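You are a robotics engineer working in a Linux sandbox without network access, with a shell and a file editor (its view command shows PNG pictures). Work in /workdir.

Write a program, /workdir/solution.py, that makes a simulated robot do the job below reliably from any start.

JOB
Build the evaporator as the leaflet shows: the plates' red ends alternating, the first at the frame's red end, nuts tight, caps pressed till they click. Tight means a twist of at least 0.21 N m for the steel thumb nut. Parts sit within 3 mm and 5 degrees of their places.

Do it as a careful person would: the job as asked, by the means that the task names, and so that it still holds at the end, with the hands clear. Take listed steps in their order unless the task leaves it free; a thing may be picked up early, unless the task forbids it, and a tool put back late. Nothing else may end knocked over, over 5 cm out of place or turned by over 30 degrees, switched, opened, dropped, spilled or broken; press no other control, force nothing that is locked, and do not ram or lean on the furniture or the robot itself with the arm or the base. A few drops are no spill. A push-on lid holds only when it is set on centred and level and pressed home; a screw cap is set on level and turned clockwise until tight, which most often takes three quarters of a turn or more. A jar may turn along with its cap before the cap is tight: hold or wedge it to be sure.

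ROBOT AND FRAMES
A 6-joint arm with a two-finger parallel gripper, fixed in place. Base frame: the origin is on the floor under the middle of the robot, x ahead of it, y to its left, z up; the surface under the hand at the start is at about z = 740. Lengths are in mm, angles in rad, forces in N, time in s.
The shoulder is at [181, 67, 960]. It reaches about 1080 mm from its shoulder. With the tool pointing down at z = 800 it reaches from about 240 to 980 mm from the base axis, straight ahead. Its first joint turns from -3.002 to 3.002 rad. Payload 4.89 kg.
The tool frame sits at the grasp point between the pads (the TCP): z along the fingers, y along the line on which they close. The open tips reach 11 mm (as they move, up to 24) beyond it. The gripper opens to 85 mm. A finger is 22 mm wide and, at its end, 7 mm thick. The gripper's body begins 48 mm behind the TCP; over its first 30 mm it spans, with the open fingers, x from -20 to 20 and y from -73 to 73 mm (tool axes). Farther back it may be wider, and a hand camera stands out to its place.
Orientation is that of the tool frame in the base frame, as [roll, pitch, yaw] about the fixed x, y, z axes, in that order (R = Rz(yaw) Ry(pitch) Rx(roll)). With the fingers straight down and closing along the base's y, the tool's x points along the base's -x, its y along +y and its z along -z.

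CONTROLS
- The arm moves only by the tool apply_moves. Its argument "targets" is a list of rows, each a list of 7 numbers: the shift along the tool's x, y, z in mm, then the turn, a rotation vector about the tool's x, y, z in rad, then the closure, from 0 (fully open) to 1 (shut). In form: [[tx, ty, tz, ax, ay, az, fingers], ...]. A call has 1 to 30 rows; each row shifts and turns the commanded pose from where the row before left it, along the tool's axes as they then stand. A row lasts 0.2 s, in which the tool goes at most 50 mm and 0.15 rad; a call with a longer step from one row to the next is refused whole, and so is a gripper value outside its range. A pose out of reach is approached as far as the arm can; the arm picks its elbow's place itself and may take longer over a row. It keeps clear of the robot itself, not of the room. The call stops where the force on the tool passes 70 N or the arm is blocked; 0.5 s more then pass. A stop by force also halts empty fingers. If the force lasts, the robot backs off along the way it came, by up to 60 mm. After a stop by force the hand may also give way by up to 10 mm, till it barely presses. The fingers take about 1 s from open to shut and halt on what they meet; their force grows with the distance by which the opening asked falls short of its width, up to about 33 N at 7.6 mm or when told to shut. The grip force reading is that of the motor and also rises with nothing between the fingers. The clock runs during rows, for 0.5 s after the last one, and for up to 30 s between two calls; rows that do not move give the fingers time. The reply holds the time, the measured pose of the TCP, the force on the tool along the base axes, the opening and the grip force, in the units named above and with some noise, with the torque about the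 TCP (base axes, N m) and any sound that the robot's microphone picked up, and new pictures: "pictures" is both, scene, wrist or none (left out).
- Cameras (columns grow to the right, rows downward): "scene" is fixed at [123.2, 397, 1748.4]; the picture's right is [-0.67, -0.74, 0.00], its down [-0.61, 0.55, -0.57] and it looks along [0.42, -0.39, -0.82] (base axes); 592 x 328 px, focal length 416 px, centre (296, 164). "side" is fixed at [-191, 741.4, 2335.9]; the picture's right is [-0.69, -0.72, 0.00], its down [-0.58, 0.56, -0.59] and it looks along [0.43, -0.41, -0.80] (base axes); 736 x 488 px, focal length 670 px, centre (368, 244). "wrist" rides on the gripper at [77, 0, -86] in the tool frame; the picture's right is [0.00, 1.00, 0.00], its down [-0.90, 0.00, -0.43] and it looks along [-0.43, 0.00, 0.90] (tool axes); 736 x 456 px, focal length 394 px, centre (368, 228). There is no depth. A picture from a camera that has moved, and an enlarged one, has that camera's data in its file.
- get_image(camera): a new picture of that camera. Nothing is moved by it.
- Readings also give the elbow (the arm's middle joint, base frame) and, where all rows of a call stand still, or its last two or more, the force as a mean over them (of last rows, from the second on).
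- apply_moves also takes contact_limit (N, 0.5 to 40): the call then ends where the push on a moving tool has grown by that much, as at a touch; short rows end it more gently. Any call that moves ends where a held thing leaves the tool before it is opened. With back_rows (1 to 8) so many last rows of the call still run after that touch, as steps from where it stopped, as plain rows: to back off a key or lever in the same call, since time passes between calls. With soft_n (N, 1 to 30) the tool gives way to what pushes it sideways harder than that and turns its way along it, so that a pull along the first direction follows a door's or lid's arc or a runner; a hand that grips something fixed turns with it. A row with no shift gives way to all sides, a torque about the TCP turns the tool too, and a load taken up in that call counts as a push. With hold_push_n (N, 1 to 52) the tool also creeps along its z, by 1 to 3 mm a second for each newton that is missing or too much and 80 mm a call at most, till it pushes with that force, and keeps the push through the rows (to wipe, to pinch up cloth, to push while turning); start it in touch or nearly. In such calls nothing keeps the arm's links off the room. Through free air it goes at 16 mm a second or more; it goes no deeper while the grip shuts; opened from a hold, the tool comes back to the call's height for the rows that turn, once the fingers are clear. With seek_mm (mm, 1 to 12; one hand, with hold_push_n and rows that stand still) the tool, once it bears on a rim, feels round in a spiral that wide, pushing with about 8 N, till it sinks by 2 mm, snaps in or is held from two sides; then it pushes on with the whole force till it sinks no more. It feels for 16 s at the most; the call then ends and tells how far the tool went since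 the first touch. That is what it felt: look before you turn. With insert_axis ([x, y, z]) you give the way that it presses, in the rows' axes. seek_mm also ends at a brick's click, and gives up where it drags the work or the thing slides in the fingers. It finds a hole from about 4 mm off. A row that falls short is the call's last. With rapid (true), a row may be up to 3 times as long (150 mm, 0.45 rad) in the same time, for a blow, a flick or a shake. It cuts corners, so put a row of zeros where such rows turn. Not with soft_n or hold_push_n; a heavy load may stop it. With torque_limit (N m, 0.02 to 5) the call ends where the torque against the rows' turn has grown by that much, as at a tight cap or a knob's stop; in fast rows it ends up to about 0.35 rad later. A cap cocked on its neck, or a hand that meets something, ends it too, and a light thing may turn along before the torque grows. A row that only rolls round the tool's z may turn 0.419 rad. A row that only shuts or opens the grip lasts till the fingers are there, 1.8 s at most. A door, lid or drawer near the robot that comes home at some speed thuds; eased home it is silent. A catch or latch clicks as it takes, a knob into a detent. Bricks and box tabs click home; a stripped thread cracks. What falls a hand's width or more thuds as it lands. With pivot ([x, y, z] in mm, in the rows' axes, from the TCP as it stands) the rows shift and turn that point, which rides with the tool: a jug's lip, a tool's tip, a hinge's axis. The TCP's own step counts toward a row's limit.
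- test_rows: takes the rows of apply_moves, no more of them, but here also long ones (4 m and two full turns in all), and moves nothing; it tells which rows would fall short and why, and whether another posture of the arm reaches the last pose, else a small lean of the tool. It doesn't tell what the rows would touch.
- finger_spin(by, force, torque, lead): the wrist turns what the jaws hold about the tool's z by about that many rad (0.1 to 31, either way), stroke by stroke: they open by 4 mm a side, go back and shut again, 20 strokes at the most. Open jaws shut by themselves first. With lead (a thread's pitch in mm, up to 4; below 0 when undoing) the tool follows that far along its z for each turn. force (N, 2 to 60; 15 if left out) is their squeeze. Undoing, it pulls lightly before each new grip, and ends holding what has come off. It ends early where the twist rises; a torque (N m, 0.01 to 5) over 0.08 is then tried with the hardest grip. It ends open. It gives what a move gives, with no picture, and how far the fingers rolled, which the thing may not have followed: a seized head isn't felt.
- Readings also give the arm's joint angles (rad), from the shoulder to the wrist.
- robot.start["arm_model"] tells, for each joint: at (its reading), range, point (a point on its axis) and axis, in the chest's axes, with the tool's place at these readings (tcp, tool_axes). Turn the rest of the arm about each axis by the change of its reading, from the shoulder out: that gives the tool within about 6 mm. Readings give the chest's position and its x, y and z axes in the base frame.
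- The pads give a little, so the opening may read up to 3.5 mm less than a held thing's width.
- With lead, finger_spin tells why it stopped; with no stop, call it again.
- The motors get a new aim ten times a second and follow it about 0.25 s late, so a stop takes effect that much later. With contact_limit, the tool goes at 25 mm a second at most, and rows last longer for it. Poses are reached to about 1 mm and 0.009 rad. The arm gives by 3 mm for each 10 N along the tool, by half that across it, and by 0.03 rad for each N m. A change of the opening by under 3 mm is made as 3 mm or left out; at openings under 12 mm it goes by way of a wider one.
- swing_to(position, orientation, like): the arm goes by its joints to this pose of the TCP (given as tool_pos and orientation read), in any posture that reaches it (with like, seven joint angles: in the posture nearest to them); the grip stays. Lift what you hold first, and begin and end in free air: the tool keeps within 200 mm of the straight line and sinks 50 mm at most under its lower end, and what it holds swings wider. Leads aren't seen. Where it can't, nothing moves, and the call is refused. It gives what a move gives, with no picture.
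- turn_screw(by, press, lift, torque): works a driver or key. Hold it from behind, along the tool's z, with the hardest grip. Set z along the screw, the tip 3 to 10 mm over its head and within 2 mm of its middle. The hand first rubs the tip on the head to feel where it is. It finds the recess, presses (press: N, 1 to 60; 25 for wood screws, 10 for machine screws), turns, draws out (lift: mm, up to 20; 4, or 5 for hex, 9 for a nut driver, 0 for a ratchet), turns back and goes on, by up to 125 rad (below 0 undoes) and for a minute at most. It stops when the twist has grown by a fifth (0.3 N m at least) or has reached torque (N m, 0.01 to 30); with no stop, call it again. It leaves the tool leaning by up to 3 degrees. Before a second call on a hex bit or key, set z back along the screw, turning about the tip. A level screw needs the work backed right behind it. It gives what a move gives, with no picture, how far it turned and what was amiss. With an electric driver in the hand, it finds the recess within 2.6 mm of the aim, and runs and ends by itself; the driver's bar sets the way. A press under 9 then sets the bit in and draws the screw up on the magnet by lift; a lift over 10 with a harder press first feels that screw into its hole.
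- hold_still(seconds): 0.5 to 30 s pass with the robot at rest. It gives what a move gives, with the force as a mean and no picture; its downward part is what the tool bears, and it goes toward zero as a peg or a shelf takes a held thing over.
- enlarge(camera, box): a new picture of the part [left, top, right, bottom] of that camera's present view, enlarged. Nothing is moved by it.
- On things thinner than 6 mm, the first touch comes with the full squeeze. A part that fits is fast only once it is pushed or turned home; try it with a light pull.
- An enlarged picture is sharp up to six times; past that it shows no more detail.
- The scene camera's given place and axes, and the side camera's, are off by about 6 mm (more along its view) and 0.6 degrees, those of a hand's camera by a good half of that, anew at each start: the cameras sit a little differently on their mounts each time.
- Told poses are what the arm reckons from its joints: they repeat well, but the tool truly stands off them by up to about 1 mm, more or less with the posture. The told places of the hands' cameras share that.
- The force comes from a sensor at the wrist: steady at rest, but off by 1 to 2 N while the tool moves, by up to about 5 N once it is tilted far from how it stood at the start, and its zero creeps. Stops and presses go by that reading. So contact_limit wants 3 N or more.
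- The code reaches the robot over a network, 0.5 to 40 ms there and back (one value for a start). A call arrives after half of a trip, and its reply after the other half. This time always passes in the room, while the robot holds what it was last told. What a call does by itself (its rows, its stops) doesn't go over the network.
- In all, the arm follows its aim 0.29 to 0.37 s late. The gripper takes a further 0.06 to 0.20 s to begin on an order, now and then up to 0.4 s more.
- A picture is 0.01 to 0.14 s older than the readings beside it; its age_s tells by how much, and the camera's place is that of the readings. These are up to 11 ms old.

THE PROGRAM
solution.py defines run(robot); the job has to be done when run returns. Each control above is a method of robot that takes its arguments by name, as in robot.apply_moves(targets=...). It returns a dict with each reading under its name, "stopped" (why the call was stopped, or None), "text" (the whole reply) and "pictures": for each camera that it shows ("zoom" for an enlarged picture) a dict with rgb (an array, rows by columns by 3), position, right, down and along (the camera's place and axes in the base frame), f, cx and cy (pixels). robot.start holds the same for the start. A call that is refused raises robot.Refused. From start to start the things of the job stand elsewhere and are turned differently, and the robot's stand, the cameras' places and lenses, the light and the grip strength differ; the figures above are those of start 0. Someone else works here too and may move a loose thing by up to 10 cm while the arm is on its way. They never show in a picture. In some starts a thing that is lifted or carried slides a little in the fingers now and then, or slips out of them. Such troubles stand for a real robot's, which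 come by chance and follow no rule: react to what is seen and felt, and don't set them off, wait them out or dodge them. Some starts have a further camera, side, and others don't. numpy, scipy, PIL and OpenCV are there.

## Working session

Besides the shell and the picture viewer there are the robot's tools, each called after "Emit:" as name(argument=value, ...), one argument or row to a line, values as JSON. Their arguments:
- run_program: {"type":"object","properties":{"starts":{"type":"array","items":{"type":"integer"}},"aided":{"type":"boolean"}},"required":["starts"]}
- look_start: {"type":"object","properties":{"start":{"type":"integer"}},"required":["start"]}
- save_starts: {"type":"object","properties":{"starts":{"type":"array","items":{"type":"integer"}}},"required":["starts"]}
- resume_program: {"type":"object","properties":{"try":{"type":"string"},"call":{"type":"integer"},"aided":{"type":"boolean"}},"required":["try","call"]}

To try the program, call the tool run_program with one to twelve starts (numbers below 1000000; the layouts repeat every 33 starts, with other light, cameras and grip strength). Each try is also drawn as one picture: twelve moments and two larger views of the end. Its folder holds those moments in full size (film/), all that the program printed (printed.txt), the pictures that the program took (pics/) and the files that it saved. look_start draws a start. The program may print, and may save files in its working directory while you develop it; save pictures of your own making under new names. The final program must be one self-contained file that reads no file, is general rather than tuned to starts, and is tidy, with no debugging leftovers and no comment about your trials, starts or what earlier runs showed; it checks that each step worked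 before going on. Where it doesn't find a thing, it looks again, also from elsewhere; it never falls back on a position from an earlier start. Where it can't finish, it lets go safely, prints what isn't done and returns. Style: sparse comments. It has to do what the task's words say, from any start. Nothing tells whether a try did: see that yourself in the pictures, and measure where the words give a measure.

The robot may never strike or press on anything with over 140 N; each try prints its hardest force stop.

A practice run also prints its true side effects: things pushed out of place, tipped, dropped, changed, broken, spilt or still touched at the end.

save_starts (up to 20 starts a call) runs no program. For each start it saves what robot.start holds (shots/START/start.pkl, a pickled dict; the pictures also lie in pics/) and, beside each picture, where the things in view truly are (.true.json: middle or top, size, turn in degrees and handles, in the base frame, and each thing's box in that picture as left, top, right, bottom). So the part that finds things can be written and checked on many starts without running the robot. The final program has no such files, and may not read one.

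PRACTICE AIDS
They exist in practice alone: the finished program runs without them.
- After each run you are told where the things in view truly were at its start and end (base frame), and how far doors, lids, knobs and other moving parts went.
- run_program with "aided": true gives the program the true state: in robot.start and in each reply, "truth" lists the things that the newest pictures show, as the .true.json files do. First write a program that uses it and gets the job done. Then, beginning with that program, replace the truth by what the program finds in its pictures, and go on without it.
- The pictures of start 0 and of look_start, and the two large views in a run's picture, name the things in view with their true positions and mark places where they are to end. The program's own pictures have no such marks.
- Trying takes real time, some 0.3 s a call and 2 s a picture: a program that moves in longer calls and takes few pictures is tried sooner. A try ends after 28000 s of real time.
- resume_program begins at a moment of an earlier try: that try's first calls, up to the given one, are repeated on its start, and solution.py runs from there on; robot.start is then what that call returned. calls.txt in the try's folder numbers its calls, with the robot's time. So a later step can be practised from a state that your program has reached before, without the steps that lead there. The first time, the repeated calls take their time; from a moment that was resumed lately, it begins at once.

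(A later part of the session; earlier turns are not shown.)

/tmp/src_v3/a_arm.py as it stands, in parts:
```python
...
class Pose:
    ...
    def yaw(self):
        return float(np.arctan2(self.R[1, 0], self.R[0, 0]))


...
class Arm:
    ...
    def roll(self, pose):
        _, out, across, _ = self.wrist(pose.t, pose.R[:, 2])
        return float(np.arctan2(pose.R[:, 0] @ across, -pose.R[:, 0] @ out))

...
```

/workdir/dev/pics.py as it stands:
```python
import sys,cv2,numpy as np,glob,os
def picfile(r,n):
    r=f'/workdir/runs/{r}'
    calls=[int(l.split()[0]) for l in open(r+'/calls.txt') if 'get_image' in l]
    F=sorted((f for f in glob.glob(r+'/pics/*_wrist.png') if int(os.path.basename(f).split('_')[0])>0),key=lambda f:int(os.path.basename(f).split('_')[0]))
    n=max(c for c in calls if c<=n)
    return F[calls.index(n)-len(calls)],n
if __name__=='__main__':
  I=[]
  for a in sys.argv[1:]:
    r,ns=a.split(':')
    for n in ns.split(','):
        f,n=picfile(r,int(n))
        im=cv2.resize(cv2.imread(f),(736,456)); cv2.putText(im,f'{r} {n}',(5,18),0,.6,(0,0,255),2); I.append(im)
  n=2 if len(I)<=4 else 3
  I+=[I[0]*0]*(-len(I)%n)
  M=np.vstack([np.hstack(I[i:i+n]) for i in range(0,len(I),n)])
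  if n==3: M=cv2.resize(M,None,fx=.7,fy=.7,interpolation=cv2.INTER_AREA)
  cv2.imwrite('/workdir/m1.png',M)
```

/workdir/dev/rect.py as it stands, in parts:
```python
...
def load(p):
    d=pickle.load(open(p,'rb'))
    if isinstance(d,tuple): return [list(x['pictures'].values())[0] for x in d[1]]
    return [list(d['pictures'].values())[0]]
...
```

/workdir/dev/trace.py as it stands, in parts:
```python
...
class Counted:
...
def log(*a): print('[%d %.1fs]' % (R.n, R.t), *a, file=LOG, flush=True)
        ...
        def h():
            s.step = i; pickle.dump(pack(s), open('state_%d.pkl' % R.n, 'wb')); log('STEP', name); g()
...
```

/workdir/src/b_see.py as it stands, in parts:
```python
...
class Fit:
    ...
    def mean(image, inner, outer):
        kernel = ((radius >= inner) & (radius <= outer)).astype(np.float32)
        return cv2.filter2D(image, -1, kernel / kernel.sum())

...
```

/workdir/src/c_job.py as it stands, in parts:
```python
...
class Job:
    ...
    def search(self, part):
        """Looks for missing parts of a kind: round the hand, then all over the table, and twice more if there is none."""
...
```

Emit:
run_program(
  starts=[17,18,21,22,24,25,27,8],
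)

```text
start 17: the program ran to its end; ended at 1388 s after 933 calls; force stops 0; side effects: evap cap2 on the floor; picture: runs/023_start17/film.png
truly, at the start (base frame, mm): evaporator frame middle [550.0, -548.0, 780.0], turned -138.0 degrees; channel plate middle [587.0, -193.0, 756.0], turned -137.0 degrees; channel plate middle [224.0, -598.0, 756.0], turned -132.0 degrees; channel plate middle [642.0, -255.0, 756.0], turned -138.0 degrees; channel plate middle [287.0, -652.0, 756.0], turned -133.0 degrees; channel plate middle [697.0, -317.0, 756.0], turned -137.0 degrees; channel plate middle [349.0, -707.0, 756.0], turned -132.0 degrees; channel plate middle [752.0, -379.0, 756.0], turned -138.0 degrees; channel plate middle [412.0, -761.0, 756.0], turned -133.0 degrees; blue pressure plate middle [419.0, -427.0, 756.0], turned -138.0 degrees; steel thumb nut middle [747.0, -151.0, 748.0], turned 0.0 degrees; steel thumb nut middle [774.0, -73.0, 748.0], turned 140.0 degrees; steel thumb nut middle [800.0, -181.0, 748.0], turned -133.0 degrees; steel thumb nut middle [865.0, -428.0, 748.0], turned 166.0 degrees; yellow port cap middle [137.0, -706.0, 749.0], turned 115.0 degrees; yellow port cap middle [90.0, -786.0, 749.0], turned -68.0 degrees
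truly, at the end (base frame, mm): evaporator frame middle [550.0, -547.0, 780.0], turned -138.0 degrees; channel plate middle [550.0, -546.0, 766.0], turned -138.0 degrees; channel plate middle [550.0, -547.0, 769.0], turned 42.0 degrees; channel plate middle [550.0, -546.0, 773.0], turned -138.0 degrees; channel plate middle [549.0, -547.0, 777.0], turned 42.0 degrees; channel plate middle [550.0, -548.0, 781.0], turned -138.0 degrees; channel plate middle [550.0, -547.0, 785.0], turned 42.0 degrees; channel plate middle [550.0, -547.0, 788.0], turned -138.0 degrees; channel plate middle [550.0, -547.0, 792.0], turned 42.0 degrees; blue pressure plate middle [549.0, -547.0, 810.0], turned -138.0 degrees; steel thumb nut middle [543.0, -491.0, 808.0], turned -38.0 degrees; steel thumb nut middle [556.0, -604.0, 808.0], turned 92.0 degrees; steel thumb nut middle [494.0, -535.0, 808.0], turned 90.0 degrees; steel thumb nut middle [605.0, -559.0, 808.0], turned 95.0 degrees; yellow port cap middle [488.0, -584.0, 820.0], turned 147.0 degrees; yellow port cap middle [506.0, -604.0, 820.0], turned -17.0 degrees
Stopped: a cap is nowhere to be seen. Not done: cap 4.
933 aims2@55 seek@223 miss nut@229 seek@364 seek@742 aside@768 search cap@768+27 search cap@814+29 seek@860 search cap@865+65

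start 18: the program ran to its end; ended at 1248 s after 858 calls; force stops 0; side effects: none; picture: runs/023_start18/film.png
truly, at the start (base frame, mm): evaporator frame middle [545.0, -623.0, 780.0], turned -148.0 degrees; channel plate middle [600.0, -292.0, 756.0], turned -136.0 degrees; channel plate middle [219.0, -650.0, 756.0], turned -136.0 degrees; channel plate middle [656.0, -353.0, 756.0], turned -137.0 degrees; channel plate middle [278.0, -709.0, 756.0], turned -137.0 degrees; channel plate middle [712.0, -414.0, 756.0], turned -136.0 degrees; channel plate middle [337.0, -768.0, 756.0], turned -136.0 degrees; channel plate middle [768.0, -476.0, 756.0], turned -137.0 degrees; channel plate middle [396.0, -826.0, 756.0], turned -137.0 degrees; blue pressure plate middle [430.0, -470.0, 756.0], turned -133.0 degrees; steel thumb nut middle [859.0, -292.0, 748.0], turned 109.0 degrees; steel thumb nut middle [761.0, -159.0, 748.0], turned 37.0 degrees; steel thumb nut middle [794.0, -301.0, 748.0], turned -36.0 degrees; steel thumb nut middle [974.0, -370.0, 748.0], turned -160.0 degrees; yellow port cap middle [125.0, -837.0, 749.0], turned 57.0 degrees; yellow port cap middle [167.0, -812.0, 749.0], turned -76.0 degrees
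truly, at the end (base frame, mm): evaporator frame middle [545.0, -623.0, 780.0], turned -148.0 degrees; channel plate middle [545.0, -624.0, 766.0], turned -148.0 degrees; channel plate middle [545.0, -623.0, 769.0], turned 32.0 degrees; channel plate middle [545.0, -623.0, 773.0], turned -148.0 degrees; channel plate middle [544.0, -623.0, 776.0], turned 32.0 degrees; channel plate middle [544.0, -623.0, 780.0], turned -148.0 degrees; channel plate middle [545.0, -624.0, 784.0], turned 32.0 degrees; channel plate middle [546.0, -623.0, 788.0], turned -148.0 degrees; channel plate middle [545.0, -624.0, 792.0], turned 32.0 degrees; blue pressure plate middle [545.0, -624.0, 810.0], turned -148.0 degrees; steel thumb nut middle [493.0, -602.0, 808.0], turned -90.0 degrees; steel thumb nut middle [549.0, -567.0, 808.0], turned 0.0 degrees; steel thumb nut middle [542.0, -680.0, 808.0], turned -74.0 degrees; steel thumb nut middle [598.0, -645.0, 808.0], turned 164.0 degrees; yellow port cap middle [494.0, -672.0, 820.0], turned 100.0 degrees; yellow port cap middle [480.0, -649.0, 820.0], turned -45.0 degrees
The evaporator is built.
858 aims3@93 miss nut@311 seek@460 seek@777 seek@850

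start 21: the program ran to its end; ended at 1411 s after 934 calls; force stops 0; side effects: none; picture: runs/023_start21/film.png
truly, at the start (base frame, mm): evaporator frame middle [539.0, -463.0, 780.0], turned -150.0 degrees; channel plate middle [579.0, -128.0, 756.0], turned -136.0 degrees; channel plate middle [215.0, -515.0, 756.0], turned -133.0 degrees; channel plate middle [635.0, -189.0, 756.0], turned -137.0 degrees; channel plate middle [277.0, -571.0, 756.0], turned -134.0 degrees; channel plate middle [692.0, -250.0, 756.0], turned -136.0 degrees; channel plate middle [338.0, -627.0, 756.0], turned -133.0 degrees; channel plate middle [748.0, -311.0, 756.0], turned -137.0 degrees; channel plate middle [400.0, -682.0, 756.0], turned -134.0 degrees; blue pressure plate middle [381.0, -344.0, 756.0], turned -138.0 degrees; steel thumb nut middle [725.0, 38.0, 748.0], turned 74.0 degrees; steel thumb nut middle [746.0, -83.0, 748.0], turned -15.0 degrees; steel thumb nut middle [842.0, -174.0, 748.0], turned -17.0 degrees; steel thumb nut middle [914.0, -167.0, 748.0], turned 74.0 degrees; yellow port cap middle [112.0, -610.0, 749.0], turned -79.0 degrees; yellow port cap middle [228.0, -749.0, 749.0], turned -47.0 degrees
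truly, at the end (base frame, mm): evaporator frame middle [538.0, -463.0, 780.0], turned -150.0 degrees; channel plate middle [538.0, -463.0, 766.0], turned -150.0 degrees; channel plate middle [538.0, -463.0, 769.0], turned 30.0 degrees; channel plate middle [538.0, -463.0, 773.0], turned -150.0 degrees; channel plate middle [538.0, -463.0, 776.0], turned 30.0 degrees; channel plate middle [539.0, -463.0, 780.0], turned -150.0 degrees; channel plate middle [538.0, -463.0, 784.0], turned 30.0 degrees; channel plate middle [538.0, -463.0, 788.0], turned -150.0 degrees; channel plate middle [538.0, -463.0, 792.0], turned 30.0 degrees; blue pressure plate middle [538.0, -463.0, 810.0], turned 31.0 degrees; steel thumb nut middle [544.0, -407.0, 808.0], turned 23.0 degrees; steel thumb nut middle [533.0, -519.0, 808.0], turned -55.0 degrees; steel thumb nut middle [487.0, -440.0, 808.0], turned 133.0 degrees; steel thumb nut middle [590.0, -486.0, 808.0], turned -110.0 degrees; yellow port cap middle [472.0, -487.0, 820.0], turned -48.0 degrees; yellow port cap middle [486.0, -510.0, 820.0], turned -6.0 degrees
The evaporator is built.
934 findframe@46 findframe@53 findframe@60 aims4@69 findframe@84 aims2@96 findframe@156 slip chann@158 seated False@168 search chann@168+4 slip chann@188 findframe@244 slip chann@248 search chann@251+2 miss chann@263 search chann@263+2 miss chann@274 search chann@274+2 aside@304

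start 22: the program ran to its end; ended at 1019 s after 582 calls; force stops 0; side effects: none; picture: runs/023_start22/film.png
truly, at the start (base frame, mm): evaporator frame middle [583.0, -529.0, 780.0], turned -138.0 degrees; channel plate middle [632.0, -196.0, 756.0], turned -123.0 degrees; channel plate middle [255.0, -552.0, 756.0], turned -135.0 degrees; channel plate middle [700.0, -243.0, 756.0], turned -124.0 degrees; channel plate middle [315.0, -610.0, 756.0], turned -136.0 degrees; channel plate middle [769.0, -290.0, 756.0], turned -123.0 degrees; channel plate middle [374.0, -668.0, 756.0], turned -135.0 degrees; channel plate middle [838.0, -337.0, 756.0], turned -124.0 degrees; channel plate middle [434.0, -725.0, 756.0], turned -136.0 degrees; blue pressure plate middle [477.0, -394.0, 756.0], turned 38.0 degrees; steel thumb nut middle [793.0, -24.0, 748.0], turned 42.0 degrees; steel thumb nut middle [741.0, -94.0, 748.0], turned -52.0 degrees; steel thumb nut middle [888.0, -117.0, 748.0], turned 78.0 degrees; steel thumb nut middle [985.0, -388.0, 748.0], turned 12.0 degrees; yellow port cap middle [132.0, -616.0, 749.0], turned -44.0 degrees; yellow port cap middle [129.0, -713.0, 749.0], turned 53.0 degrees
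truly, at the end (base frame, mm): evaporator frame middle [583.0, -529.0, 780.0], turned -138.0 degrees; channel plate middle [583.0, -529.0, 770.0], turned 42.0 degrees; channel plate middle [583.0, -529.0, 766.0], turned -137.0 degrees; channel plate middle [582.0, -529.0, 778.0], turned 42.0 degrees; channel plate middle [583.0, -528.0, 774.0], turned -138.0 degrees; channel plate middle [583.0, -529.0, 786.0], turned 42.0 degrees; channel plate middle [583.0, -528.0, 782.0], turned -138.0 degrees; channel plate middle [583.0, -529.0, 794.0], turned 42.0 degrees; channel plate middle [583.0, -530.0, 790.0], turned -138.0 degrees; blue pressure plate middle [583.0, -530.0, 812.0], turned 43.0 degrees; steel thumb nut middle [589.0, -585.0, 810.0], turned -94.0 degrees; steel thumb nut middle [576.0, -472.0, 810.0], turned -164.0 degrees; steel thumb nut middle [527.0, -517.0, 810.0], turned 156.0 degrees; steel thumb nut middle [1021.0, -434.0, 748.0], turned 25.0 degrees; yellow port cap middle [132.0, -616.0, 749.0], turned -44.0 degrees; yellow port cap middle [129.0, -713.0, 749.0], turned 53.0 degrees
Stopped: no nut could be picked up. Not done: nut 4, tightening the nuts, cap 1, cap 2, cap 3, cap 4.
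582 slip chann@112 search chann@115+2 slip chann@169 search chann@172+2 slip nut@407 search nut@410+2 miss nut@482 search nut@482+2 search nut@484+2 search nut@486+2 miss lying@490 search nut@490+6 miss lying@509 search nut@509+4 miss lying@515 search nut@515+9 miss lying@526 search nut@526+13 miss lying@541 search nut@541+2 miss lying@545 search nut@545+11 miss lying@558 search nut@558+9 miss lying@569 miss lying@571 search nut@571+4 miss lying@577 miss lying@579

start 24: the program ran to its end; ended at 1299 s after 855 calls; force stops 0; side effects: none; picture: runs/023_start24/film.png
truly, at the start (base frame, mm): evaporator frame middle [600.0, -537.0, 780.0], turned -132.0 degrees; channel plate middle [649.0, -205.0, 756.0], turned -122.0 degrees; channel plate middle [272.0, -565.0, 756.0], turned -140.0 degrees; channel plate middle [719.0, -250.0, 756.0], turned -123.0 degrees; channel plate middle [327.0, -627.0, 756.0], turned -141.0 degrees; channel plate middle [788.0, -296.0, 756.0], turned -122.0 degrees; channel plate middle [381.0, -690.0, 756.0], turned -140.0 degrees; channel plate middle [858.0, -341.0, 756.0], turned -123.0 degrees; channel plate middle [436.0, -753.0, 756.0], turned -141.0 degrees; blue pressure plate middle [453.0, -419.0, 756.0], turned -129.0 degrees; steel thumb nut middle [837.0, -116.0, 748.0], turned 140.0 degrees; steel thumb nut middle [897.0, -152.0, 748.0], turned -160.0 degrees; steel thumb nut middle [991.0, -224.0, 748.0], turned -15.0 degrees; steel thumb nut middle [1040.0, -346.0, 748.0], turned -36.0 degrees; yellow port cap middle [209.0, -833.0, 749.0], turned 59.0 degrees; yellow port cap middle [304.0, -852.0, 749.0], turned -159.0 degrees
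truly, at the end (base frame, mm): evaporator frame middle [600.0, -537.0, 780.0], turned -132.0 degrees; channel plate middle [600.0, -536.0, 769.0], turned 48.0 degrees; channel plate middle [600.0, -536.0, 766.0], turned -132.0 degrees; channel plate middle [600.0, -536.0, 777.0], turned 48.0 degrees; channel plate middle [600.0, -536.0, 773.0], turned -132.0 degrees; channel plate middle [601.0, -537.0, 784.0], turned 48.0 degrees; channel plate middle [600.0, -536.0, 781.0], turned -132.0 degrees; channel plate middle [600.0, -536.0, 792.0], turned 48.0 degrees; channel plate middle [600.0, -536.0, 788.0], turned -132.0 degrees; blue pressure plate middle [600.0, -536.0, 810.0], turned -133.0 degrees; steel thumb nut middle [588.0, -481.0, 808.0], turned 97.0 degrees; steel thumb nut middle [612.0, -592.0, 808.0], turned 164.0 degrees; steel thumb nut middle [544.0, -530.0, 808.0], turned 134.0 degrees; steel thumb nut middle [656.0, -543.0, 808.0], turned 42.0 degrees; yellow port cap middle [563.0, -596.0, 820.0], turned 109.0 degrees; yellow port cap middle [637.0, -476.0, 820.0], turned -108.0 degrees
The evaporator is built.
855 miss nut@285

start 25: the program ran to its end; ended at 296 s after 229 calls; force stops 0; side effects: none; picture: runs/023_start25/film.png
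truly, at the start (base frame, mm): evaporator frame middle [476.0, -538.0, 780.0], turned -145.0 degrees; channel plate middle [501.0, -191.0, 756.0], turned -129.0 degrees; channel plate middle [149.0, -580.0, 756.0], turned -136.0 degrees; channel plate middle [564.0, -245.0, 756.0], turned -130.0 degrees; channel plate middle [207.0, -638.0, 756.0], turned -137.0 degrees; channel plate middle [627.0, -299.0, 756.0], turned -129.0 degrees; channel plate middle [266.0, -697.0, 756.0], turned -136.0 degrees; channel plate middle [690.0, -353.0, 756.0], turned -130.0 degrees; channel plate middle [325.0, -756.0, 756.0], turned -137.0 degrees; blue pressure plate middle [324.0, -422.0, 756.0], turned -148.0 degrees; steel thumb nut middle [610.0, -82.0, 748.0], turned -111.0 degrees; steel thumb nut middle [662.0, -152.0, 748.0], turned -134.0 degrees; steel thumb nut middle [784.0, -130.0, 748.0], turned 32.0 degrees; steel thumb nut middle [787.0, -228.0, 748.0], turned 3.0 degrees; yellow port cap middle [103.0, -729.0, 749.0], turned -54.0 degrees; yellow port cap middle [192.0, -860.0, 749.0], turned -83.0 degrees
truly, at the end (base frame, mm): evaporator frame middle [476.0, -538.0, 780.0], turned -145.0 degrees; channel plate middle [475.0, -538.0, 766.0], turned -145.0 degrees; channel plate middle [475.0, -538.0, 774.0], turned -145.0 degrees; channel plate middle [476.0, -537.0, 770.0], turned 36.0 degrees; channel plate middle [500.0, -190.0, 756.0], turned -129.0 degrees; channel plate middle [476.0, -537.0, 778.0], turned 35.0 degrees; channel plate middle [266.0, -697.0, 756.0], turned -136.0 degrees; channel plate middle [690.0, -353.0, 756.0], turned -130.0 degrees; channel plate middle [325.0, -756.0, 756.0], turned -137.0 degrees; blue pressure plate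 middle [324.0, -422.0, 756.0], turned -148.0 degrees; steel thumb nut middle [610.0, -82.0, 748.0], turned -111.0 degrees; steel thumb nut middle [662.0, -152.0, 748.0], turned -134.0 degrees; steel thumb nut middle [784.0, -130.0, 748.0], turned 32.0 degrees; steel thumb nut middle [787.0, -228.0, 748.0], turned 3.0 degrees; yellow port cap middle [103.0, -729.0, 749.0], turned -54.0 degrees; yellow port cap middle [192.0, -860.0, 749.0], turned -83.0 degrees
Stopped: the channel plate does not go onto its place. Not done: plate 5, plate 6, plate 7, plate 8, the pressure plate, nut 1, nut 2, nut 3, nut 4, tightening the nuts, cap 1, cap 2, cap 3, cap 4.
229 aims6@88 aside@226

start 27: the program ran to its end; ended at 403 s after 295 calls; force stops 0; side effects: none; picture: runs/023_start27/film.png
truly, at the start (base frame, mm): evaporator frame middle [427.0, -498.0, 780.0], turned -131.0 degrees; channel plate middle [499.0, -181.0, 756.0], turned -135.0 degrees; channel plate middle [116.0, -551.0, 756.0], turned -136.0 degrees; channel plate middle [556.0, -242.0, 756.0], turned -136.0 degrees; channel plate middle [174.0, -610.0, 756.0], turned -137.0 degrees; channel plate middle [612.0, -302.0, 756.0], turned -135.0 degrees; channel plate middle [233.0, -669.0, 756.0], turned -136.0 degrees; channel plate middle [669.0, -363.0, 756.0], turned -136.0 degrees; channel plate middle [291.0, -728.0, 756.0], turned -137.0 degrees; blue pressure plate middle [290.0, -402.0, 756.0], turned -136.0 degrees; steel thumb nut middle [678.0, -167.0, 748.0], turned -110.0 degrees; steel thumb nut middle [662.0, -89.0, 748.0], turned 42.0 degrees; steel thumb nut middle [737.0, -90.0, 748.0], turned -155.0 degrees; steel thumb nut middle [810.0, -145.0, 748.0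], turned 40.0 degrees; yellow port cap middle [54.0, -701.0, 749.0], turned 104.0 degrees; yellow port cap middle [-29.0, -713.0, 749.0], turned 38.0 degrees
truly, at the end (base frame, mm): evaporator frame middle [427.0, -498.0, 780.0], turned -131.0 degrees; channel plate middle [427.0, -497.0, 766.0], turned -131.0 degrees; channel plate middle [426.0, -498.0, 774.0], turned -131.0 degrees; channel plate middle [426.0, -498.0, 770.0], turned 49.0 degrees; channel plate middle [427.0, -497.0, 778.0], turned 49.0 degrees; channel plate middle [427.0, -498.0, 782.0], turned -132.0 degrees; channel plate middle [426.0, -498.0, 786.0], turned 48.0 degrees; channel plate middle [427.0, -497.0, 790.0], turned -131.0 degrees; channel plate middle [429.0, -500.0, 811.0], turned 47.0 degrees; blue pressure plate middle [290.0, -402.0, 756.0], turned -136.0 degrees; steel thumb nut middle [678.0, -167.0, 748.0], turned -110.0 degrees; steel thumb nut middle [662.0, -89.0, 748.0], turned 42.0 degrees; steel thumb nut middle [737.0, -90.0, 748.0], turned -155.0 degrees; steel thumb nut middle [810.0, -145.0, 748.0], turned 40.0 degrees; yellow port cap middle [54.0, -701.0, 749.0], turned 104.0 degrees; yellow port cap middle [-29.0, -713.0, 749.0], turned 38.0 degrees
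Stopped: a channel plate is nowhere to be seen. Not done: plate 8, the pressure plate, nut 1, nut 2, nut 3, nut 4, tightening the nuts, cap 1, cap 2, cap 3, cap 4.
295 slip chann@112 search chann@115+2 slip chann@217 seated False@227 search chann@227+65

start 8: the program ran to its end; ended at 1288 s after 840 calls; force stops 0; side effects: none; picture: runs/023_start8/film.png
truly, at the start (base frame, mm): evaporator frame middle [544.0, -544.0, 780.0], turned -126.0 degrees; channel plate middle [588.0, -216.0, 756.0], turned -125.0 degrees; channel plate middle [199.0, -561.0, 756.0], turned -138.0 degrees; channel plate middle [655.0, -265.0, 756.0], turned -126.0 degrees; channel plate middle [256.0, -621.0, 756.0], turned -139.0 degrees; channel plate middle [722.0, -314.0, 756.0], turned -125.0 degrees; channel plate middle [313.0, -682.0, 756.0], turned -138.0 degrees; channel plate middle [789.0, -363.0, 756.0], turned -126.0 degrees; channel plate middle [370.0, -742.0, 756.0], turned -139.0 degrees; blue pressure plate middle [441.0, -422.0, 756.0], turned -131.0 degrees; steel thumb nut middle [821.0, -110.0, 748.0], turned 134.0 degrees; steel thumb nut middle [721.0, -88.0, 748.0], turned -144.0 degrees; steel thumb nut middle [875.0, -228.0, 748.0], turned 171.0 degrees; steel thumb nut middle [844.0, -503.0, 748.0], turned -69.0 degrees; yellow port cap middle [208.0, -771.0, 749.0], turned 80.0 degrees; yellow port cap middle [90.0, -790.0, 749.0], turned -138.0 degrees
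truly, at the end (base frame, mm): evaporator frame middle [543.0, -544.0, 780.0], turned -126.0 degrees; channel plate middle [543.0, -544.0, 766.0], turned -126.0 degrees; channel plate middle [543.0, -544.0, 769.0], turned 54.0 degrees; channel plate middle [544.0, -543.0, 773.0], turned -126.0 degrees; channel plate middle [543.0, -543.0, 777.0], turned 54.0 degrees; channel plate middle [544.0, -543.0, 785.0], turned 54.0 degrees; channel plate middle [543.0, -544.0, 781.0], turned -126.0 degrees; channel plate middle [543.0, -543.0, 793.0], turned 54.0 degrees; channel plate middle [543.0, -544.0, 789.0], turned -126.0 degrees; blue pressure plate middle [543.0, -545.0, 811.0], turned -126.0 degrees; steel thumb nut middle [561.0, -597.0, 808.0], turned 97.0 degrees; steel thumb nut middle [525.0, -490.0, 808.0], turned -170.0 degrees; steel thumb nut middle [487.0, -543.0, 808.0], turned 136.0 degrees; steel thumb nut middle [600.0, -544.0, 808.0], turned 115.0 degrees; yellow port cap middle [492.0, -592.0, 820.0], turned 113.0 degrees; yellow port cap middle [514.0, -608.0, 820.0], turned -74.0 degrees
The evaporator is built.
840 miss nut@362 miss nut@369 search nut@369+2 seek@454 seek@812
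```

```bash
cd /workdir && sed -n '/^\[5[0-9] /,/^\[90 /p' runs/023_start25/log.txt | cut -c1-170 | head -34; echo ...; sed -n '/^\[17[0-9] /,$p' runs/023_start25/log.txt | cut -c1-170 | head -22; echo; sed -n '/^\[21[0-9] /,/^\[23[0-9] /p' runs/023_start27/log.txt | cut -c1-200; python dev/pics.py 023_start25:54,60,176,182 023_start27:214,221,223,225,227
```

```text
[51 68.0s]    ! {'contact_limit': 5} [475.2, -537.6, 816.1] F [1.2, -1.3, -1.2] gap 56.1 stopped in row 9: the force on the tool changed by as much a {}
[54 70.5s]    held True share 0.97 n 120 firm 22 z 852.4 moved [0.01, -0.01, -0.01] [ 0.3 -0.1 -0. ] gap 56.1
[54 70.5s]    frame True share 0.89 n 77 firm 9 z 740.8 off [0.52, 0.29, 0.8] moved [0.0, 0.0] 0.0
[58 76.0s]    ! {'contact_limit': 5} [475.1, -536.9, 826.8] F [-0.3, -0.6, 0.7] gap 56.1 stopped in row 7: the force on the tool changed by as much a {}
[61 78.3s]    held True share 0.97 n 116 firm 21 z 851.9 moved [0.01, 0.01, 0.05] [-0.1 -0.2  0. ] gap 56.1
[61 78.3s]    frame True share 0.71 n 60 firm 8 z 740.7 off [0.46, 0.61, 0.7] moved [0.0, 0.0] 0.0
[65 83.7s]    ! {'contact_limit': 5} [474.8, -536.9, 827.1] F [0.6, -0.6, -0.3] gap 56.1 stopped in row 6: the force on the tool changed by as much a {}
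[68 85.9s]    held True share 0.97 n 116 firm 21 z 852.3 moved [0.01, 0.0, 0.01] [-0.3 -0.1 -0. ] gap 56.1
[68 85.9s]    frame True share 0.86 n 73 firm 8 z 740.7 off [0.37, 0.46, 0.67] moved [0.0, 0.0] 0.0
[71 90.3s]    ! {'contact_limit': 5} [474.2, -536.6, 827.6] F [0.1, -1.8, 0.6] gap 56.1 stopped in row 7: the force on the tool changed by as much a {}
[74 92.6s]    held True share 0.97 n 112 firm 21 z 852.1 moved [-0.0, -0.03, 0.02] [ 0.7 -0.5  0. ] gap 56.1
[74 92.6s]    frame True share 0.90 n 78 firm 9 z 740.4 off [0.4, 0.38, 0.41] moved [0.0, 0.0] 0.0
[82 102.4s]    ! {'contact_limit': 5} [475.4, -537.6, 819.6] F [0.3, -1.4, -1.9] gap 56.1 stopped in row 8: the force on the tool changed by as much a {}
[85 104.7s]    held True share 0.97 n 112 firm 21 z 852.1 moved [0.02, 0.01, -0.01] [-0.3 -0.1 -0. ] gap 56.1
[85 104.7s]    frame True share 0.94 n 50 firm 10 z 740.0 off [0.42, 0.08, -0.02] moved [0.0, 0.0] 0.0
[88 111.8s]    ! {'contact_limit': 5} [475.4, -538.0, 780.4] F [0.3, 0.0, 0.3] gap 56.1 stopped in row 18: the force on the tool changed by as much  {}
[88 111.8s]  placed: over by [ 0.8 -0.7 -0.2] F [0.3 0.  0.3]
[91 114.6s]    frame True share 0.86 n 148 firm 40 z 740.3 off [0.59, 0.19, 0.26] moved [-0.59, 0.19] 0.01
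[91 114.6s]  seated True share 0.90 n 168 firm 51 z 763.2 [ 0.7  0.3 -0.8] r[ 0.  -0.5 -0.2]
[91 114.6s] STEP plate 2
[91 114.6s]  take channel plate [ 563.2 -244.7  754.1] y-130.1 tilt0.0
[104 131.9s]    held True share 0.89 n 112 firm 14 z 753.2 moved [0.61, -0.96, 0.2] [ 0.1 -0.   0.1] gap 56.1
[105 133.7s]  take -> True share 0.89 n 112 firm 14 z 753.2 gap 56.1 lean 0.01 roll -1.57
[107 139.5s]    held True share 0.92 n 117 firm 18 z 852.3 moved [0.35, -0.19, -0.16] [ 0.   0.2 -0.1] gap 56.1
[107 139.5s]    frame True share 0.92 n 78 firm 9 z 740.4 off [0.19, 0.16, 0.36] moved [0.0, 0.0] -0.0
[111 147.0s]    ! {'contact_limit': 5} [475.3, -537.6, 787.6] F [-0.7, -0.5, 1.0] gap 56.1 stopped in row 17: the force on the tool changed by as much  {}
[111 147.0s]  placed: over by [ 0.8 -0.4  2.7] F [-0.7 -0.5  1. ]
[114 150.0s]    frame True share 0.84 n 145 firm 39 z 740.2 off [-0.1, -0.02, 0.2] moved [0.09, -0.04] -0.0
[114 150.0s]  seated True share 0.92 n 160 firm 49 z 767.1 [-0.1  0.1 -0.9] r[-0.3  0.5  0. ]
[114 150.0s] STEP plate 3
[114 150.0s]  take channel plate [ 148.2 -579.8  754.1] y-135.8 tilt0.0
[127 164.5s]    held True share 0.96 n 119 firm 21 z 753.3 moved [-0.59, 0.07, 0.29] [ 0.3 -0.   0.1] gap 56.1
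[128 166.3s]  take -> True share 0.96 n 119 firm 21 z 753.3 gap 56.1 lean 0.01 roll 0.72
[130 168.7s]    held True share 0.97 n 120 firm 22 z 852.1 moved [0.05, 0.01, -0.33] [-0.  -0.3 -0.1] gap 56.1
...
[175 227.8s]    held True share 0.96 n 127 firm 29 z 753.4 moved [-0.35, 0.74, -0.04] [0.3 0.  0. ] gap 56.1
[176 229.5s]  take -> True share 0.96 n 127 firm 29 z 753.4 gap 56.1 lean 0.01 roll 0.84
[178 231.7s]    held True share 0.96 n 127 firm 29 z 851.5 moved [0.05, -0.02, -0.28] [ 0.1 -0.3 -0. ] gap 56.1
[178 231.7s]    frame True share 0.91 n 50 firm 10 z 739.8 off [0.74, 0.46, -0.24] moved [0.0, 0.0] -0.0
[182 237.3s]    ! {'contact_limit': 5} [475.7, -537.0, 826.9] F [0.4, -0.4, -1.3] gap 56.1 stopped in row 7: the force on the tool changed by as much a {}
[185 239.6s]    held True share 0.98 n 112 firm 26 z 852.2 moved [0.05, -0.0, 0.11] [ 0.6 -2.4 -0. ] gap 56.1
[185 239.6s]    frame True share 0.87 n 76 firm 9 z 740.8 off [0.59, 0.66, 0.8] moved [0.0, 0.0] -0.0
[188 244.1s]    ! {'contact_limit': 5} [474.6, -538.2, 827.2] F [1.4, -1.5, -1.5] gap 56.1 stopped in row 7: the force on the tool changed by as much a {}
[191 246.3s]    held True share 0.97 n 108 firm 25 z 852.5 moved [0.03, 0.04, 0.21] [-0.6 -2.   0. ] gap 56.1
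[191 246.3s]    frame True share 0.85 n 50 firm 10 z 740.1 off [0.52, 0.39, 0.11] moved [0.0, 0.0] -0.0
[194 250.7s]    ! {'contact_limit': 5} [474.2, -538.2, 827.1] F [-0.4, 0.1, -0.4] gap 56.1 stopped in row 6: the force on the tool changed by as much a {}
[197 252.9s]    held True share 0.97 n 107 firm 25 z 853.1 moved [0.05, 0.04, 0.1] [-0.9 -0.5  0. ] gap 56.1
[197 252.9s]    frame True share 0.85 n 73 firm 8 z 741.0 off [0.8, 0.81, 1.0] moved [0.0, 0.0] -0.0
[200 257.2s]    ! {'contact_limit': 5} [474.3, -538.0, 827.6] F [-0.1, -0.3, -0.9] gap 56.1 stopped in row 6: the force on the tool changed by as much a {}
[203 259.4s]    held True share 0.98 n 107 firm 25 z 852.6 moved [0.01, -0.02, 0.03] [ 0.  -0.7  0. ] gap 56.1
[203 259.4s]    frame True share 0.93 n 80 firm 10 z 740.4 off [0.73, 0.7, 0.42] moved [0.0, 0.0] -0.0
[208 265.9s]    ! {'contact_limit': 5} [474.2, -537.9, 825.6] F [0.6, -0.2, -0.5] gap 56.1 stopped in row 7: the force on the tool changed by as much a {}
[211 268.2s]    held True share 0.98 n 106 firm 25 z 852.8 moved [0.09, 0.01, 0.24] [ 0.4 -2.1 -0. ] gap 56.1
[211 268.2s]    frame True share 0.94 n 81 firm 11 z 740.3 off [0.66, 0.58, 0.29] moved [0.0, 0.0] -0.0
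[215 273.8s]    ! {'contact_limit': 5} [474.0, -538.3, 825.6] F [0.2, -0.2, -0.5] gap 56.1 stopped in row 7: the force on the tool changed by as much a {}
[226 292.8s] PUT ASIDE at [ 499.5 -190.3  873.2]
[229 296.4s] END

[215 296.0s]    held True share 0.97 n 129 firm 30 z 753.9 moved [-1.15, 0.01, 0.41] [ 0.  -0.  -0.1] gap 55.9
[216 297.9s]  take -> True share 0.97 n 129 firm 30 z 753.9 gap 55.9 lean 0.00 roll 0.96
[217 303.1s]    ! {} [427.1, -498.2, 869.8] F [0.1, 0.2, -0.1] gap 37.7 stopped in row 24: the held thing left the tool; the command {}
[217 303.1s] SLIPPED channel plate gap 37.7 [ 427.1 -498.2  869.8]
[220 306.8s] PUT ASIDE at [ 426.8 -498.1  873.8]
[221 306.8s]    frame True share 0.70 n 79 firm 6 z 740.1 off [-0.05, -0.03, 0.09] moved [0.0, 0.0] -0.0
[223 310.5s]    frame True share 0.66 n 112 firm 30 z 740.3 off [0.44, -0.15, 0.28] moved [0.0, 0.0] -0.0
[225 313.7s]    frame True share 0.97 n 210 firm 82 z 740.2 off [-0.15, -0.07, 0.18] moved [0.15, -0.06] -0.04
[227 318.9s]    frame True share 0.83 n 190 firm 83 z 740.5 off [0.37, 0.89, 0.53] moved [-0.91, -0.31] 0.05
[227 318.9s]  seated False share 0.48 n 90 firm 19 z 798.3 [-0.2 -0.5  6.3] r[ 8.5 -3.6 -0.8]
[256 360.9s]    ! {} [-11.9, -625.0, 1059.6] F [0.7, 0.4, 0.2] gap 84.7  {'out of reach, approached as far as the arm can': "row 3 (row 3: the arm would meet the robot's body; short by 40.0 mm and 0.0
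[292 399.4s] SEARCHED channel plate 65 []
[295 403.1s] END
```

View /workdir/m1.png

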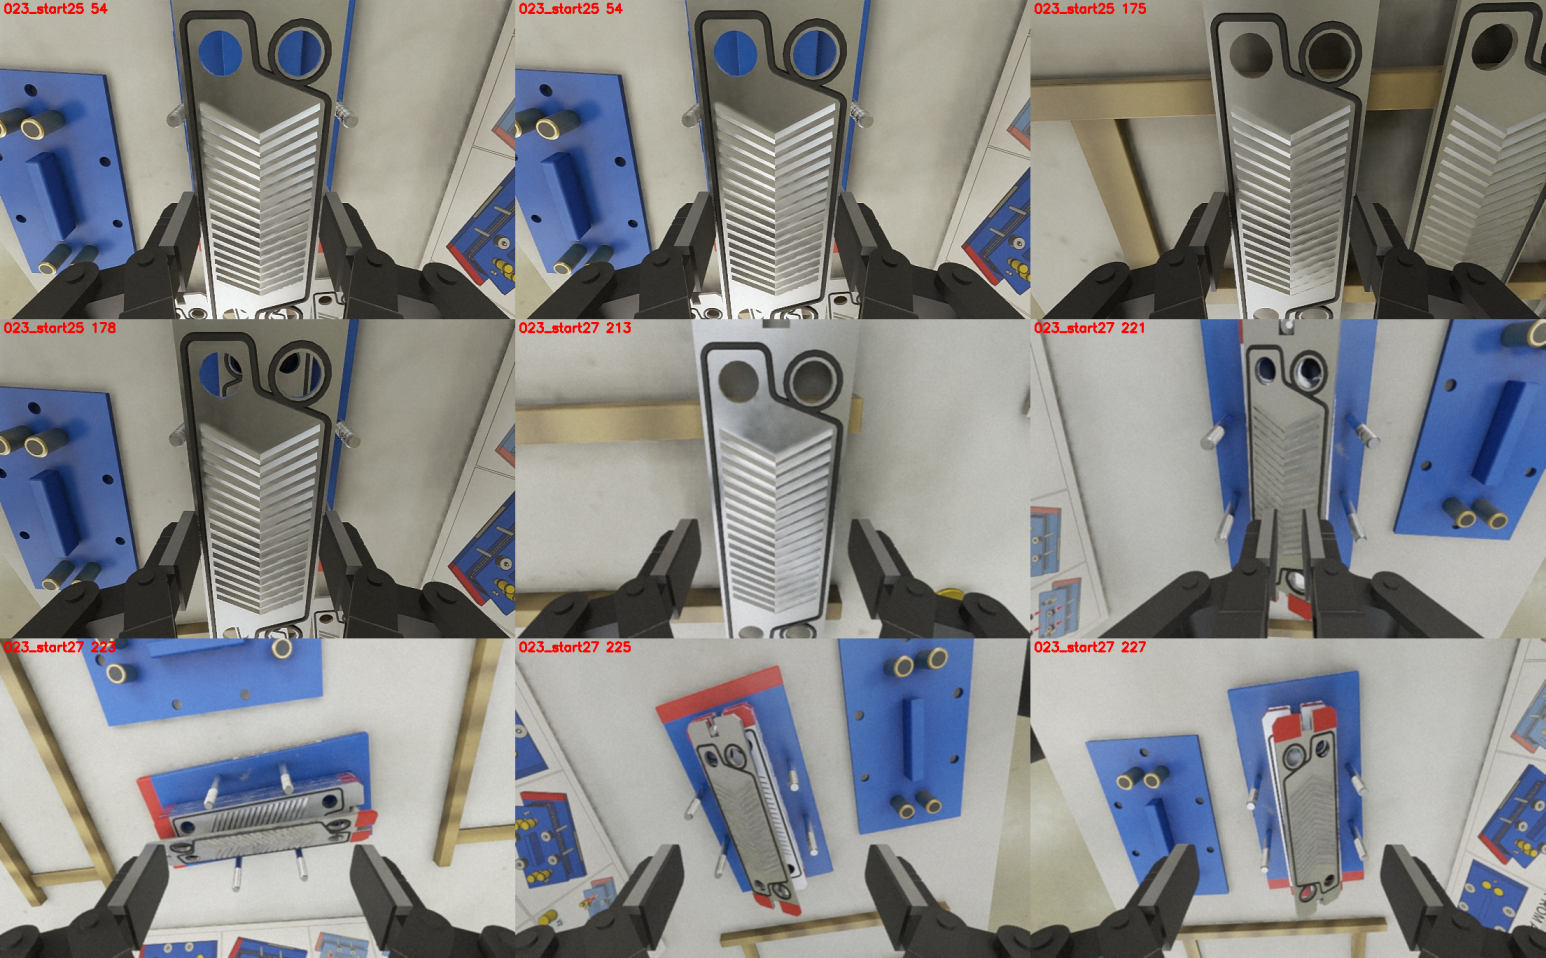

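```bash
cd /workdir && cat > dev/aim.py <<'E'
import re,sys,glob,pickle,numpy as np
from scipy.spatial.transform import Rotation
np.set_printoptions(precision=2,suppress=True,linewidth=200,legacy='1.25')
for r in sorted(sum((glob.glob('/workdir/runs/%s*'%a) for a in sys.argv[1:]),[])):
    L=open(r+'/log.txt').read(); K=pickle.load(open(r+'/looks.pkl','rb'))
    m=re.search(r'frame \[ *([-\d.]+) +([-\d.]+).*?\] y([-\d.]+)',L); a=np.radians(float(m[3]))
    R=np.array([[np.cos(a),np.sin(a)],[-np.sin(a),np.cos(a)]])
    P=L.split('STEP the pressure')[0]
    o=np.array([R@np.array([float(m[1]),float(m[2])]) for m in re.finditer(r'over by \[ *([-\d.]+) +([-\d.]+)',P)])
    H=[d['held'] for n,d in K.items() if d['held'] and d['held'][0]==0 and n-1 not in K and abs(d['held'][1][0])<5][1::2]
    y=np.array([h[1][1] for h in H]); yaw=np.array([np.degrees(np.arctan(h[2][1,0]/h[2][0,0])) for h in H]); roll=np.array([np.degrees(h[2][1,2]) for h in H])
    mt=re.search(r'mount (\[.*?\]) (\[.*?\])',L)
    print(r[-11:],'lat',o[:,1].round(1),'| y %.2f+-%.2f yaw %.2f+-%.2f roll %.2f'%(y.mean(),y.std(),yaw.mean(),yaw.std(),roll.mean()),mt[1],mt[2])
E
python dev/aim.py 021 023; sed -n '/^\[7[0-9] /,/^\[9[5-9] /p' runs/023_start18/log.txt | cut -c1-150 | head -14;  sed -n '/^\[4[0-9] /,/^\[5[6-9] /p' runs/023_start17/log.txt | cut -c1-150 | head -10
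```

```text
021_start23 lat [0.7 0.1 0.4 0.2 0.3 0.1 0.6 0.4] | y 0.51+-0.12 yaw 0.08+-0.10 roll -0.01 [-1.5 -2.5  4.8] [-0.05, -0.12, 0.38]
021_start27 lat [0.4 0.4 0.2 0.5 0.  0.2 0.8 0.3] | y 0.15+-0.29 yaw 0.01+-0.12 roll -0.15 [-0.6 -1.8 -6. ] [-0.11, -0.15, 0.16]
/021_start5 lat [ 0.9  0.8  0.5 -0.2  0.5  0.5  0.6 -0.2] | y -0.04+-0.34 yaw 0.07+-0.12 roll 0.03 [-0.8 -0.6  1.5] [-0.22, 0.36, 0.36]
/021_start6 lat [ 0.4 -0.1  0.9  0.3  0.5  0.4  0.3] | y -0.08+-0.39 yaw 0.08+-0.11 roll 0.03 [ 1.4  2.4 -0.7] [-0.36, -0.17, 0.26]
/021_start7 lat [-0.4  0.   0.4 -0.1  0.7  0.3 -0.3  0.4] | y -0.06+-0.21 yaw -0.01+-0.14 roll 0.18 [-1.2 -2.2 -4.9] [-0.15, -0.18, 0.11]
/021_start8 lat [ 0.2  0.4 -0.1  0.1  0.6  0.5  0.4  0.1] | y 0.31+-0.02 yaw -0.12+-0.07 roll -0.84 [ 1.2 -0.9  0.2] [-0.14, 0.0, 0.14]
023_start17 lat [ 0.4  0.3  0.3 -0.1  1.   0.6  0.5 -0.1] | y 0.11+-0.38 yaw -0.03+-0.18 roll -0.19 [ 0.3  1.5 -4.5] [0.15, -0.31, 0.32]
023_start18 lat [-0.4 -0.5 -0.2 -0.8 -0.4  0.4 -0.   0.3] | y -0.22+-0.06 yaw 0.00+-0.09 roll -0.04 [0.2 1.6 2.5] [0.1, -0.03, 0.23]
023_start21 lat [-0.1  0.4  0.4 -0.3  0.3 -0.1  0. ] | y -0.17+-0.27 yaw -0.02+-0.07 roll -0.39 [-0.9 -1.6  8.5] [0.16, -0.16, -0.14]
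023_start22 lat [0.8 1.1 0.8 0.3 0.5 0.3 1.1 0.8] | y 0.25+-0.32 yaw 0.03+-0.21 roll 0.07 [ 1.1 -1.4  3.3] [0.33, 0.05, -0.17]
023_start24 lat [-0.1  0.3  0.3  0.3  0.1  0.3  0.1  0.1] | y 0.44+-0.10 yaw -0.03+-0.08 roll -0.12 [-1.3  0.5 -0.3] [0.08, 0.08, 0.07]
023_start25 lat [ 1.   0.8  0.7 -0. ] | y 0.34+-0.52 yaw -0.05+-0.07 roll -0.58 [-0.7  0.1 -0.7] [-0.19, -0.23, -0.06]
023_start27 lat [ 0.6 -0.2  0.4  0.3 -0.  -0.1  0.3] | y -0.05+-0.35 yaw -0.01+-0.11 roll -0.03 [-0.6 -1.8 -5.9] [-0.11, -0.14, 0.13]
/023_start8 lat [0.1 0.2 0.2 0.4 0.2 0.1 0.3 0.4] | y 0.10+-0.01 yaw -0.18+-0.11 roll -0.74 [ 0.9 -1.1  0.3] [-0.15, 0.06, 0.06]
[75 109.2s]    ! {'contact_limit': 5} [544.2, -624.0, 824.1] F [0.0, -0.2, -1.2] gap 55.9 stopped in row 7: the force on the tool changed by as much a
[78 111.4s]    held True share 0.96 n 122 firm 18 z 853.1 moved [-0.11, -0.02, 0.27] [ 0.2  2.7 -0.1] gap 55.9
[78 111.4s]    frame True share 0.79 n 42 firm 7 z 740.3 off [0.42, 0.27, 0.33] moved [0.0, 0.0] 0.0
[85 119.8s]    ! {'contact_limit': 5} [543.1, -624.6, 826.2] F [0.0, 0.6, -1.1] gap 55.9 stopped in row 6: the force on the tool changed by as much a 
[88 122.1s]    held True share 0.98 n 124 firm 20 z 852.2 moved [-0.07, 0.01, 0.12] [0.  0.3 0. ] gap 55.9
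[88 122.1s]    frame True share 0.74 n 39 firm 5 z 740.1 off [0.55, 0.63, 0.08] moved [0.0, 0.0] 0.0
[93 130.4s]    ! {'contact_limit': 5} [543.7, -623.6, 787.5] F [0.5, 0.9, 1.0] gap 55.9 stopped in row 16: the force on the tool changed by as much  {
[93 130.4s]  placed: over by [0.2 0.7 2.6] F [0.5 0.9 1. ]
[96 133.4s]    frame True share 0.73 n 131 firm 26 z 740.6 off [0.23, 0.28, 0.59] moved [-0.34, -0.12] -0.0
[41 58.3s]    held True share 0.96 n 133 firm 28 z 753.7 moved [1.22, -0.84, -0.49] [ 0.1 -0.1  0.2] gap 56.2
[42 60.0s]  take -> True share 0.96 n 133 firm 28 z 753.7 gap 56.2 lean 0.01 roll -1.35
[44 62.5s]    held True share 0.96 n 132 firm 29 z 851.1 moved [0.0, 0.02, -0.01] [-0.3  0.   0. ] gap 56.2
[44 62.5s]    frame True share 0.85 n 75 firm 8 z 740.5 off [0.04, -0.55, 0.48] moved [0.0, 0.0] 0.0
[48 68.0s]    ! {'contact_limit': 5} [550.1, -546.8, 827.1] F [-0.2, 0.0, -0.4] gap 56.2 stopped in row 7: the force on the tool changed by as much a 
[51 70.3s]    held True share 0.96 n 132 firm 30 z 852.4 moved [-0.02, -0.0, 0.02] [ 0.1  0.4 -0. ] gap 56.2
[51 70.3s]    frame True share 0.88 n 77 firm 8 z 740.3 off [-0.4, -0.57, 0.31] moved [0.0, 0.0] 0.0
[55 78.0s]    ! {'contact_limit': 4} [550.0, -546.7, 781.2] F [-0.5, 0.3, 0.7] gap 56.2 stopped in row 3: the force on the tool changed by as much a {
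[55 78.0s]  placed: over by [ 0.1 -0.5 -0.6] F [-0.5  0.3  0.7]
[58 80.9s]    frame True share 0.82 n 147 firm 36 z 740.3 off [-0.47, -0.63, 0.34] moved [0.77, 0.15] 0.02
```

```bash
cd /workdir && cat > dev/aim2.py <<'E'
from lib import *
import re
for r in sorted(sum((glob.glob('/workdir/runs/%s*'%a) for a in sys.argv[1:]),[])):
    K=pickle.load(open(r+'/looks.pkl','rb')); L=open(r+'/log.txt').read()
    ns=[int(m[1]) for m in re.finditer(r'\[(\d+) [^\n]*held True[^\n]*z 85[^\n]*gap 5[56]',L)]
    H=[K[n]['held'] for n in ns if K[n]['held'][0]==0]
    out=[]
    for s in 1,-1:
        A=np.array([(h[1][0],h[1][1],np.degrees(np.arctan(h[2][1,0]/h[2][0,0]))) for h in H if h[2][0,0]*s>0]).reshape(-1,3)
        out.append('n%2d x %5.2f y %5.2f+-%.2f yaw %5.2f+-%.2f'%(len(A),A[:,0].mean(),A[:,1].mean(),A[:,1].std(),A[:,2].mean(),A[:,2].std()) if len(A) else ' '*45)
    print(r[-11:],*out,sep=' | ')
E
python dev/aim2.py 021 022_start10 023
```

```text
021_start23 | n 4 x  0.62 y  0.40+-0.04 yaw  0.10+-0.04 | n 4 x  0.98 y  0.63+-0.02 yaw  0.05+-0.13
021_start27 | n 5 x  0.41 y -0.10+-0.02 yaw  0.09+-0.08 | n 3 x  0.96 y  0.04+-0.02 yaw  0.08+-0.07
/021_start5 | n 4 x  0.13 y  0.21+-0.02 yaw  0.16+-0.10 | n 5 x -0.47 y  0.26+-0.03 yaw  0.09+-0.03
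/021_start6 | n 4 x  0.23 y  0.06+-0.03 yaw  0.07+-0.11 | n 5 x  0.35 y  0.11+-0.02 yaw  0.09+-0.09
/021_start7 | n 4 x  0.00 y -0.28+-0.01 yaw  0.07+-0.09 | n 5 x  0.47 y -0.09+-0.04 yaw -0.05+-0.10
/021_start8 |                                               | n 8 x -0.35 y  0.31+-0.02 yaw -0.12+-0.07
022_start10 | n 5 x  8.35 y -0.22+-0.07 yaw  0.04+-0.19 | n 4 x -0.54 y -0.13+-0.01 yaw  0.23+-0.09
023_start17 | n 4 x  0.57 y  0.59+-0.01 yaw -0.14+-0.19 | n 4 x  0.01 y  0.89+-0.01 yaw -0.10+-0.09
023_start18 | n 4 x -0.25 y -0.28+-0.02 yaw -0.01+-0.08 | n 6 x -0.56 y -0.17+-0.03 yaw  0.00+-0.09
023_start21 | n 8 x -0.18 y -0.17+-0.04 yaw -0.02+-0.05 | n 6 x  4.62 y -0.01+-0.01 yaw -0.03+-0.04
023_start22 | n 3 x  0.51 y  0.27+-0.09 yaw  0.05+-0.10 | n 4 x -0.37 y  0.50+-0.04 yaw  0.10+-0.25
023_start24 | n 3 x  0.25 y  0.31+-0.02 yaw -0.05+-0.01 | n 5 x -0.36 y  0.51+-0.03 yaw -0.01+-0.09
023_start25 | n 1 x  0.91 y  0.34+-0.00 yaw -0.13+-0.00 | n14 x  0.10 y  0.67+-0.03 yaw -0.06+-0.08
023_start27 | n 4 x  0.62 y -0.08+-0.01 yaw  0.04+-0.08 | n 3 x  0.40 y  0.08+-0.01 yaw  0.01+-0.07
/023_start8 |                                               | n 8 x -0.15 y  0.10+-0.01 yaw -0.18+-0.11
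```

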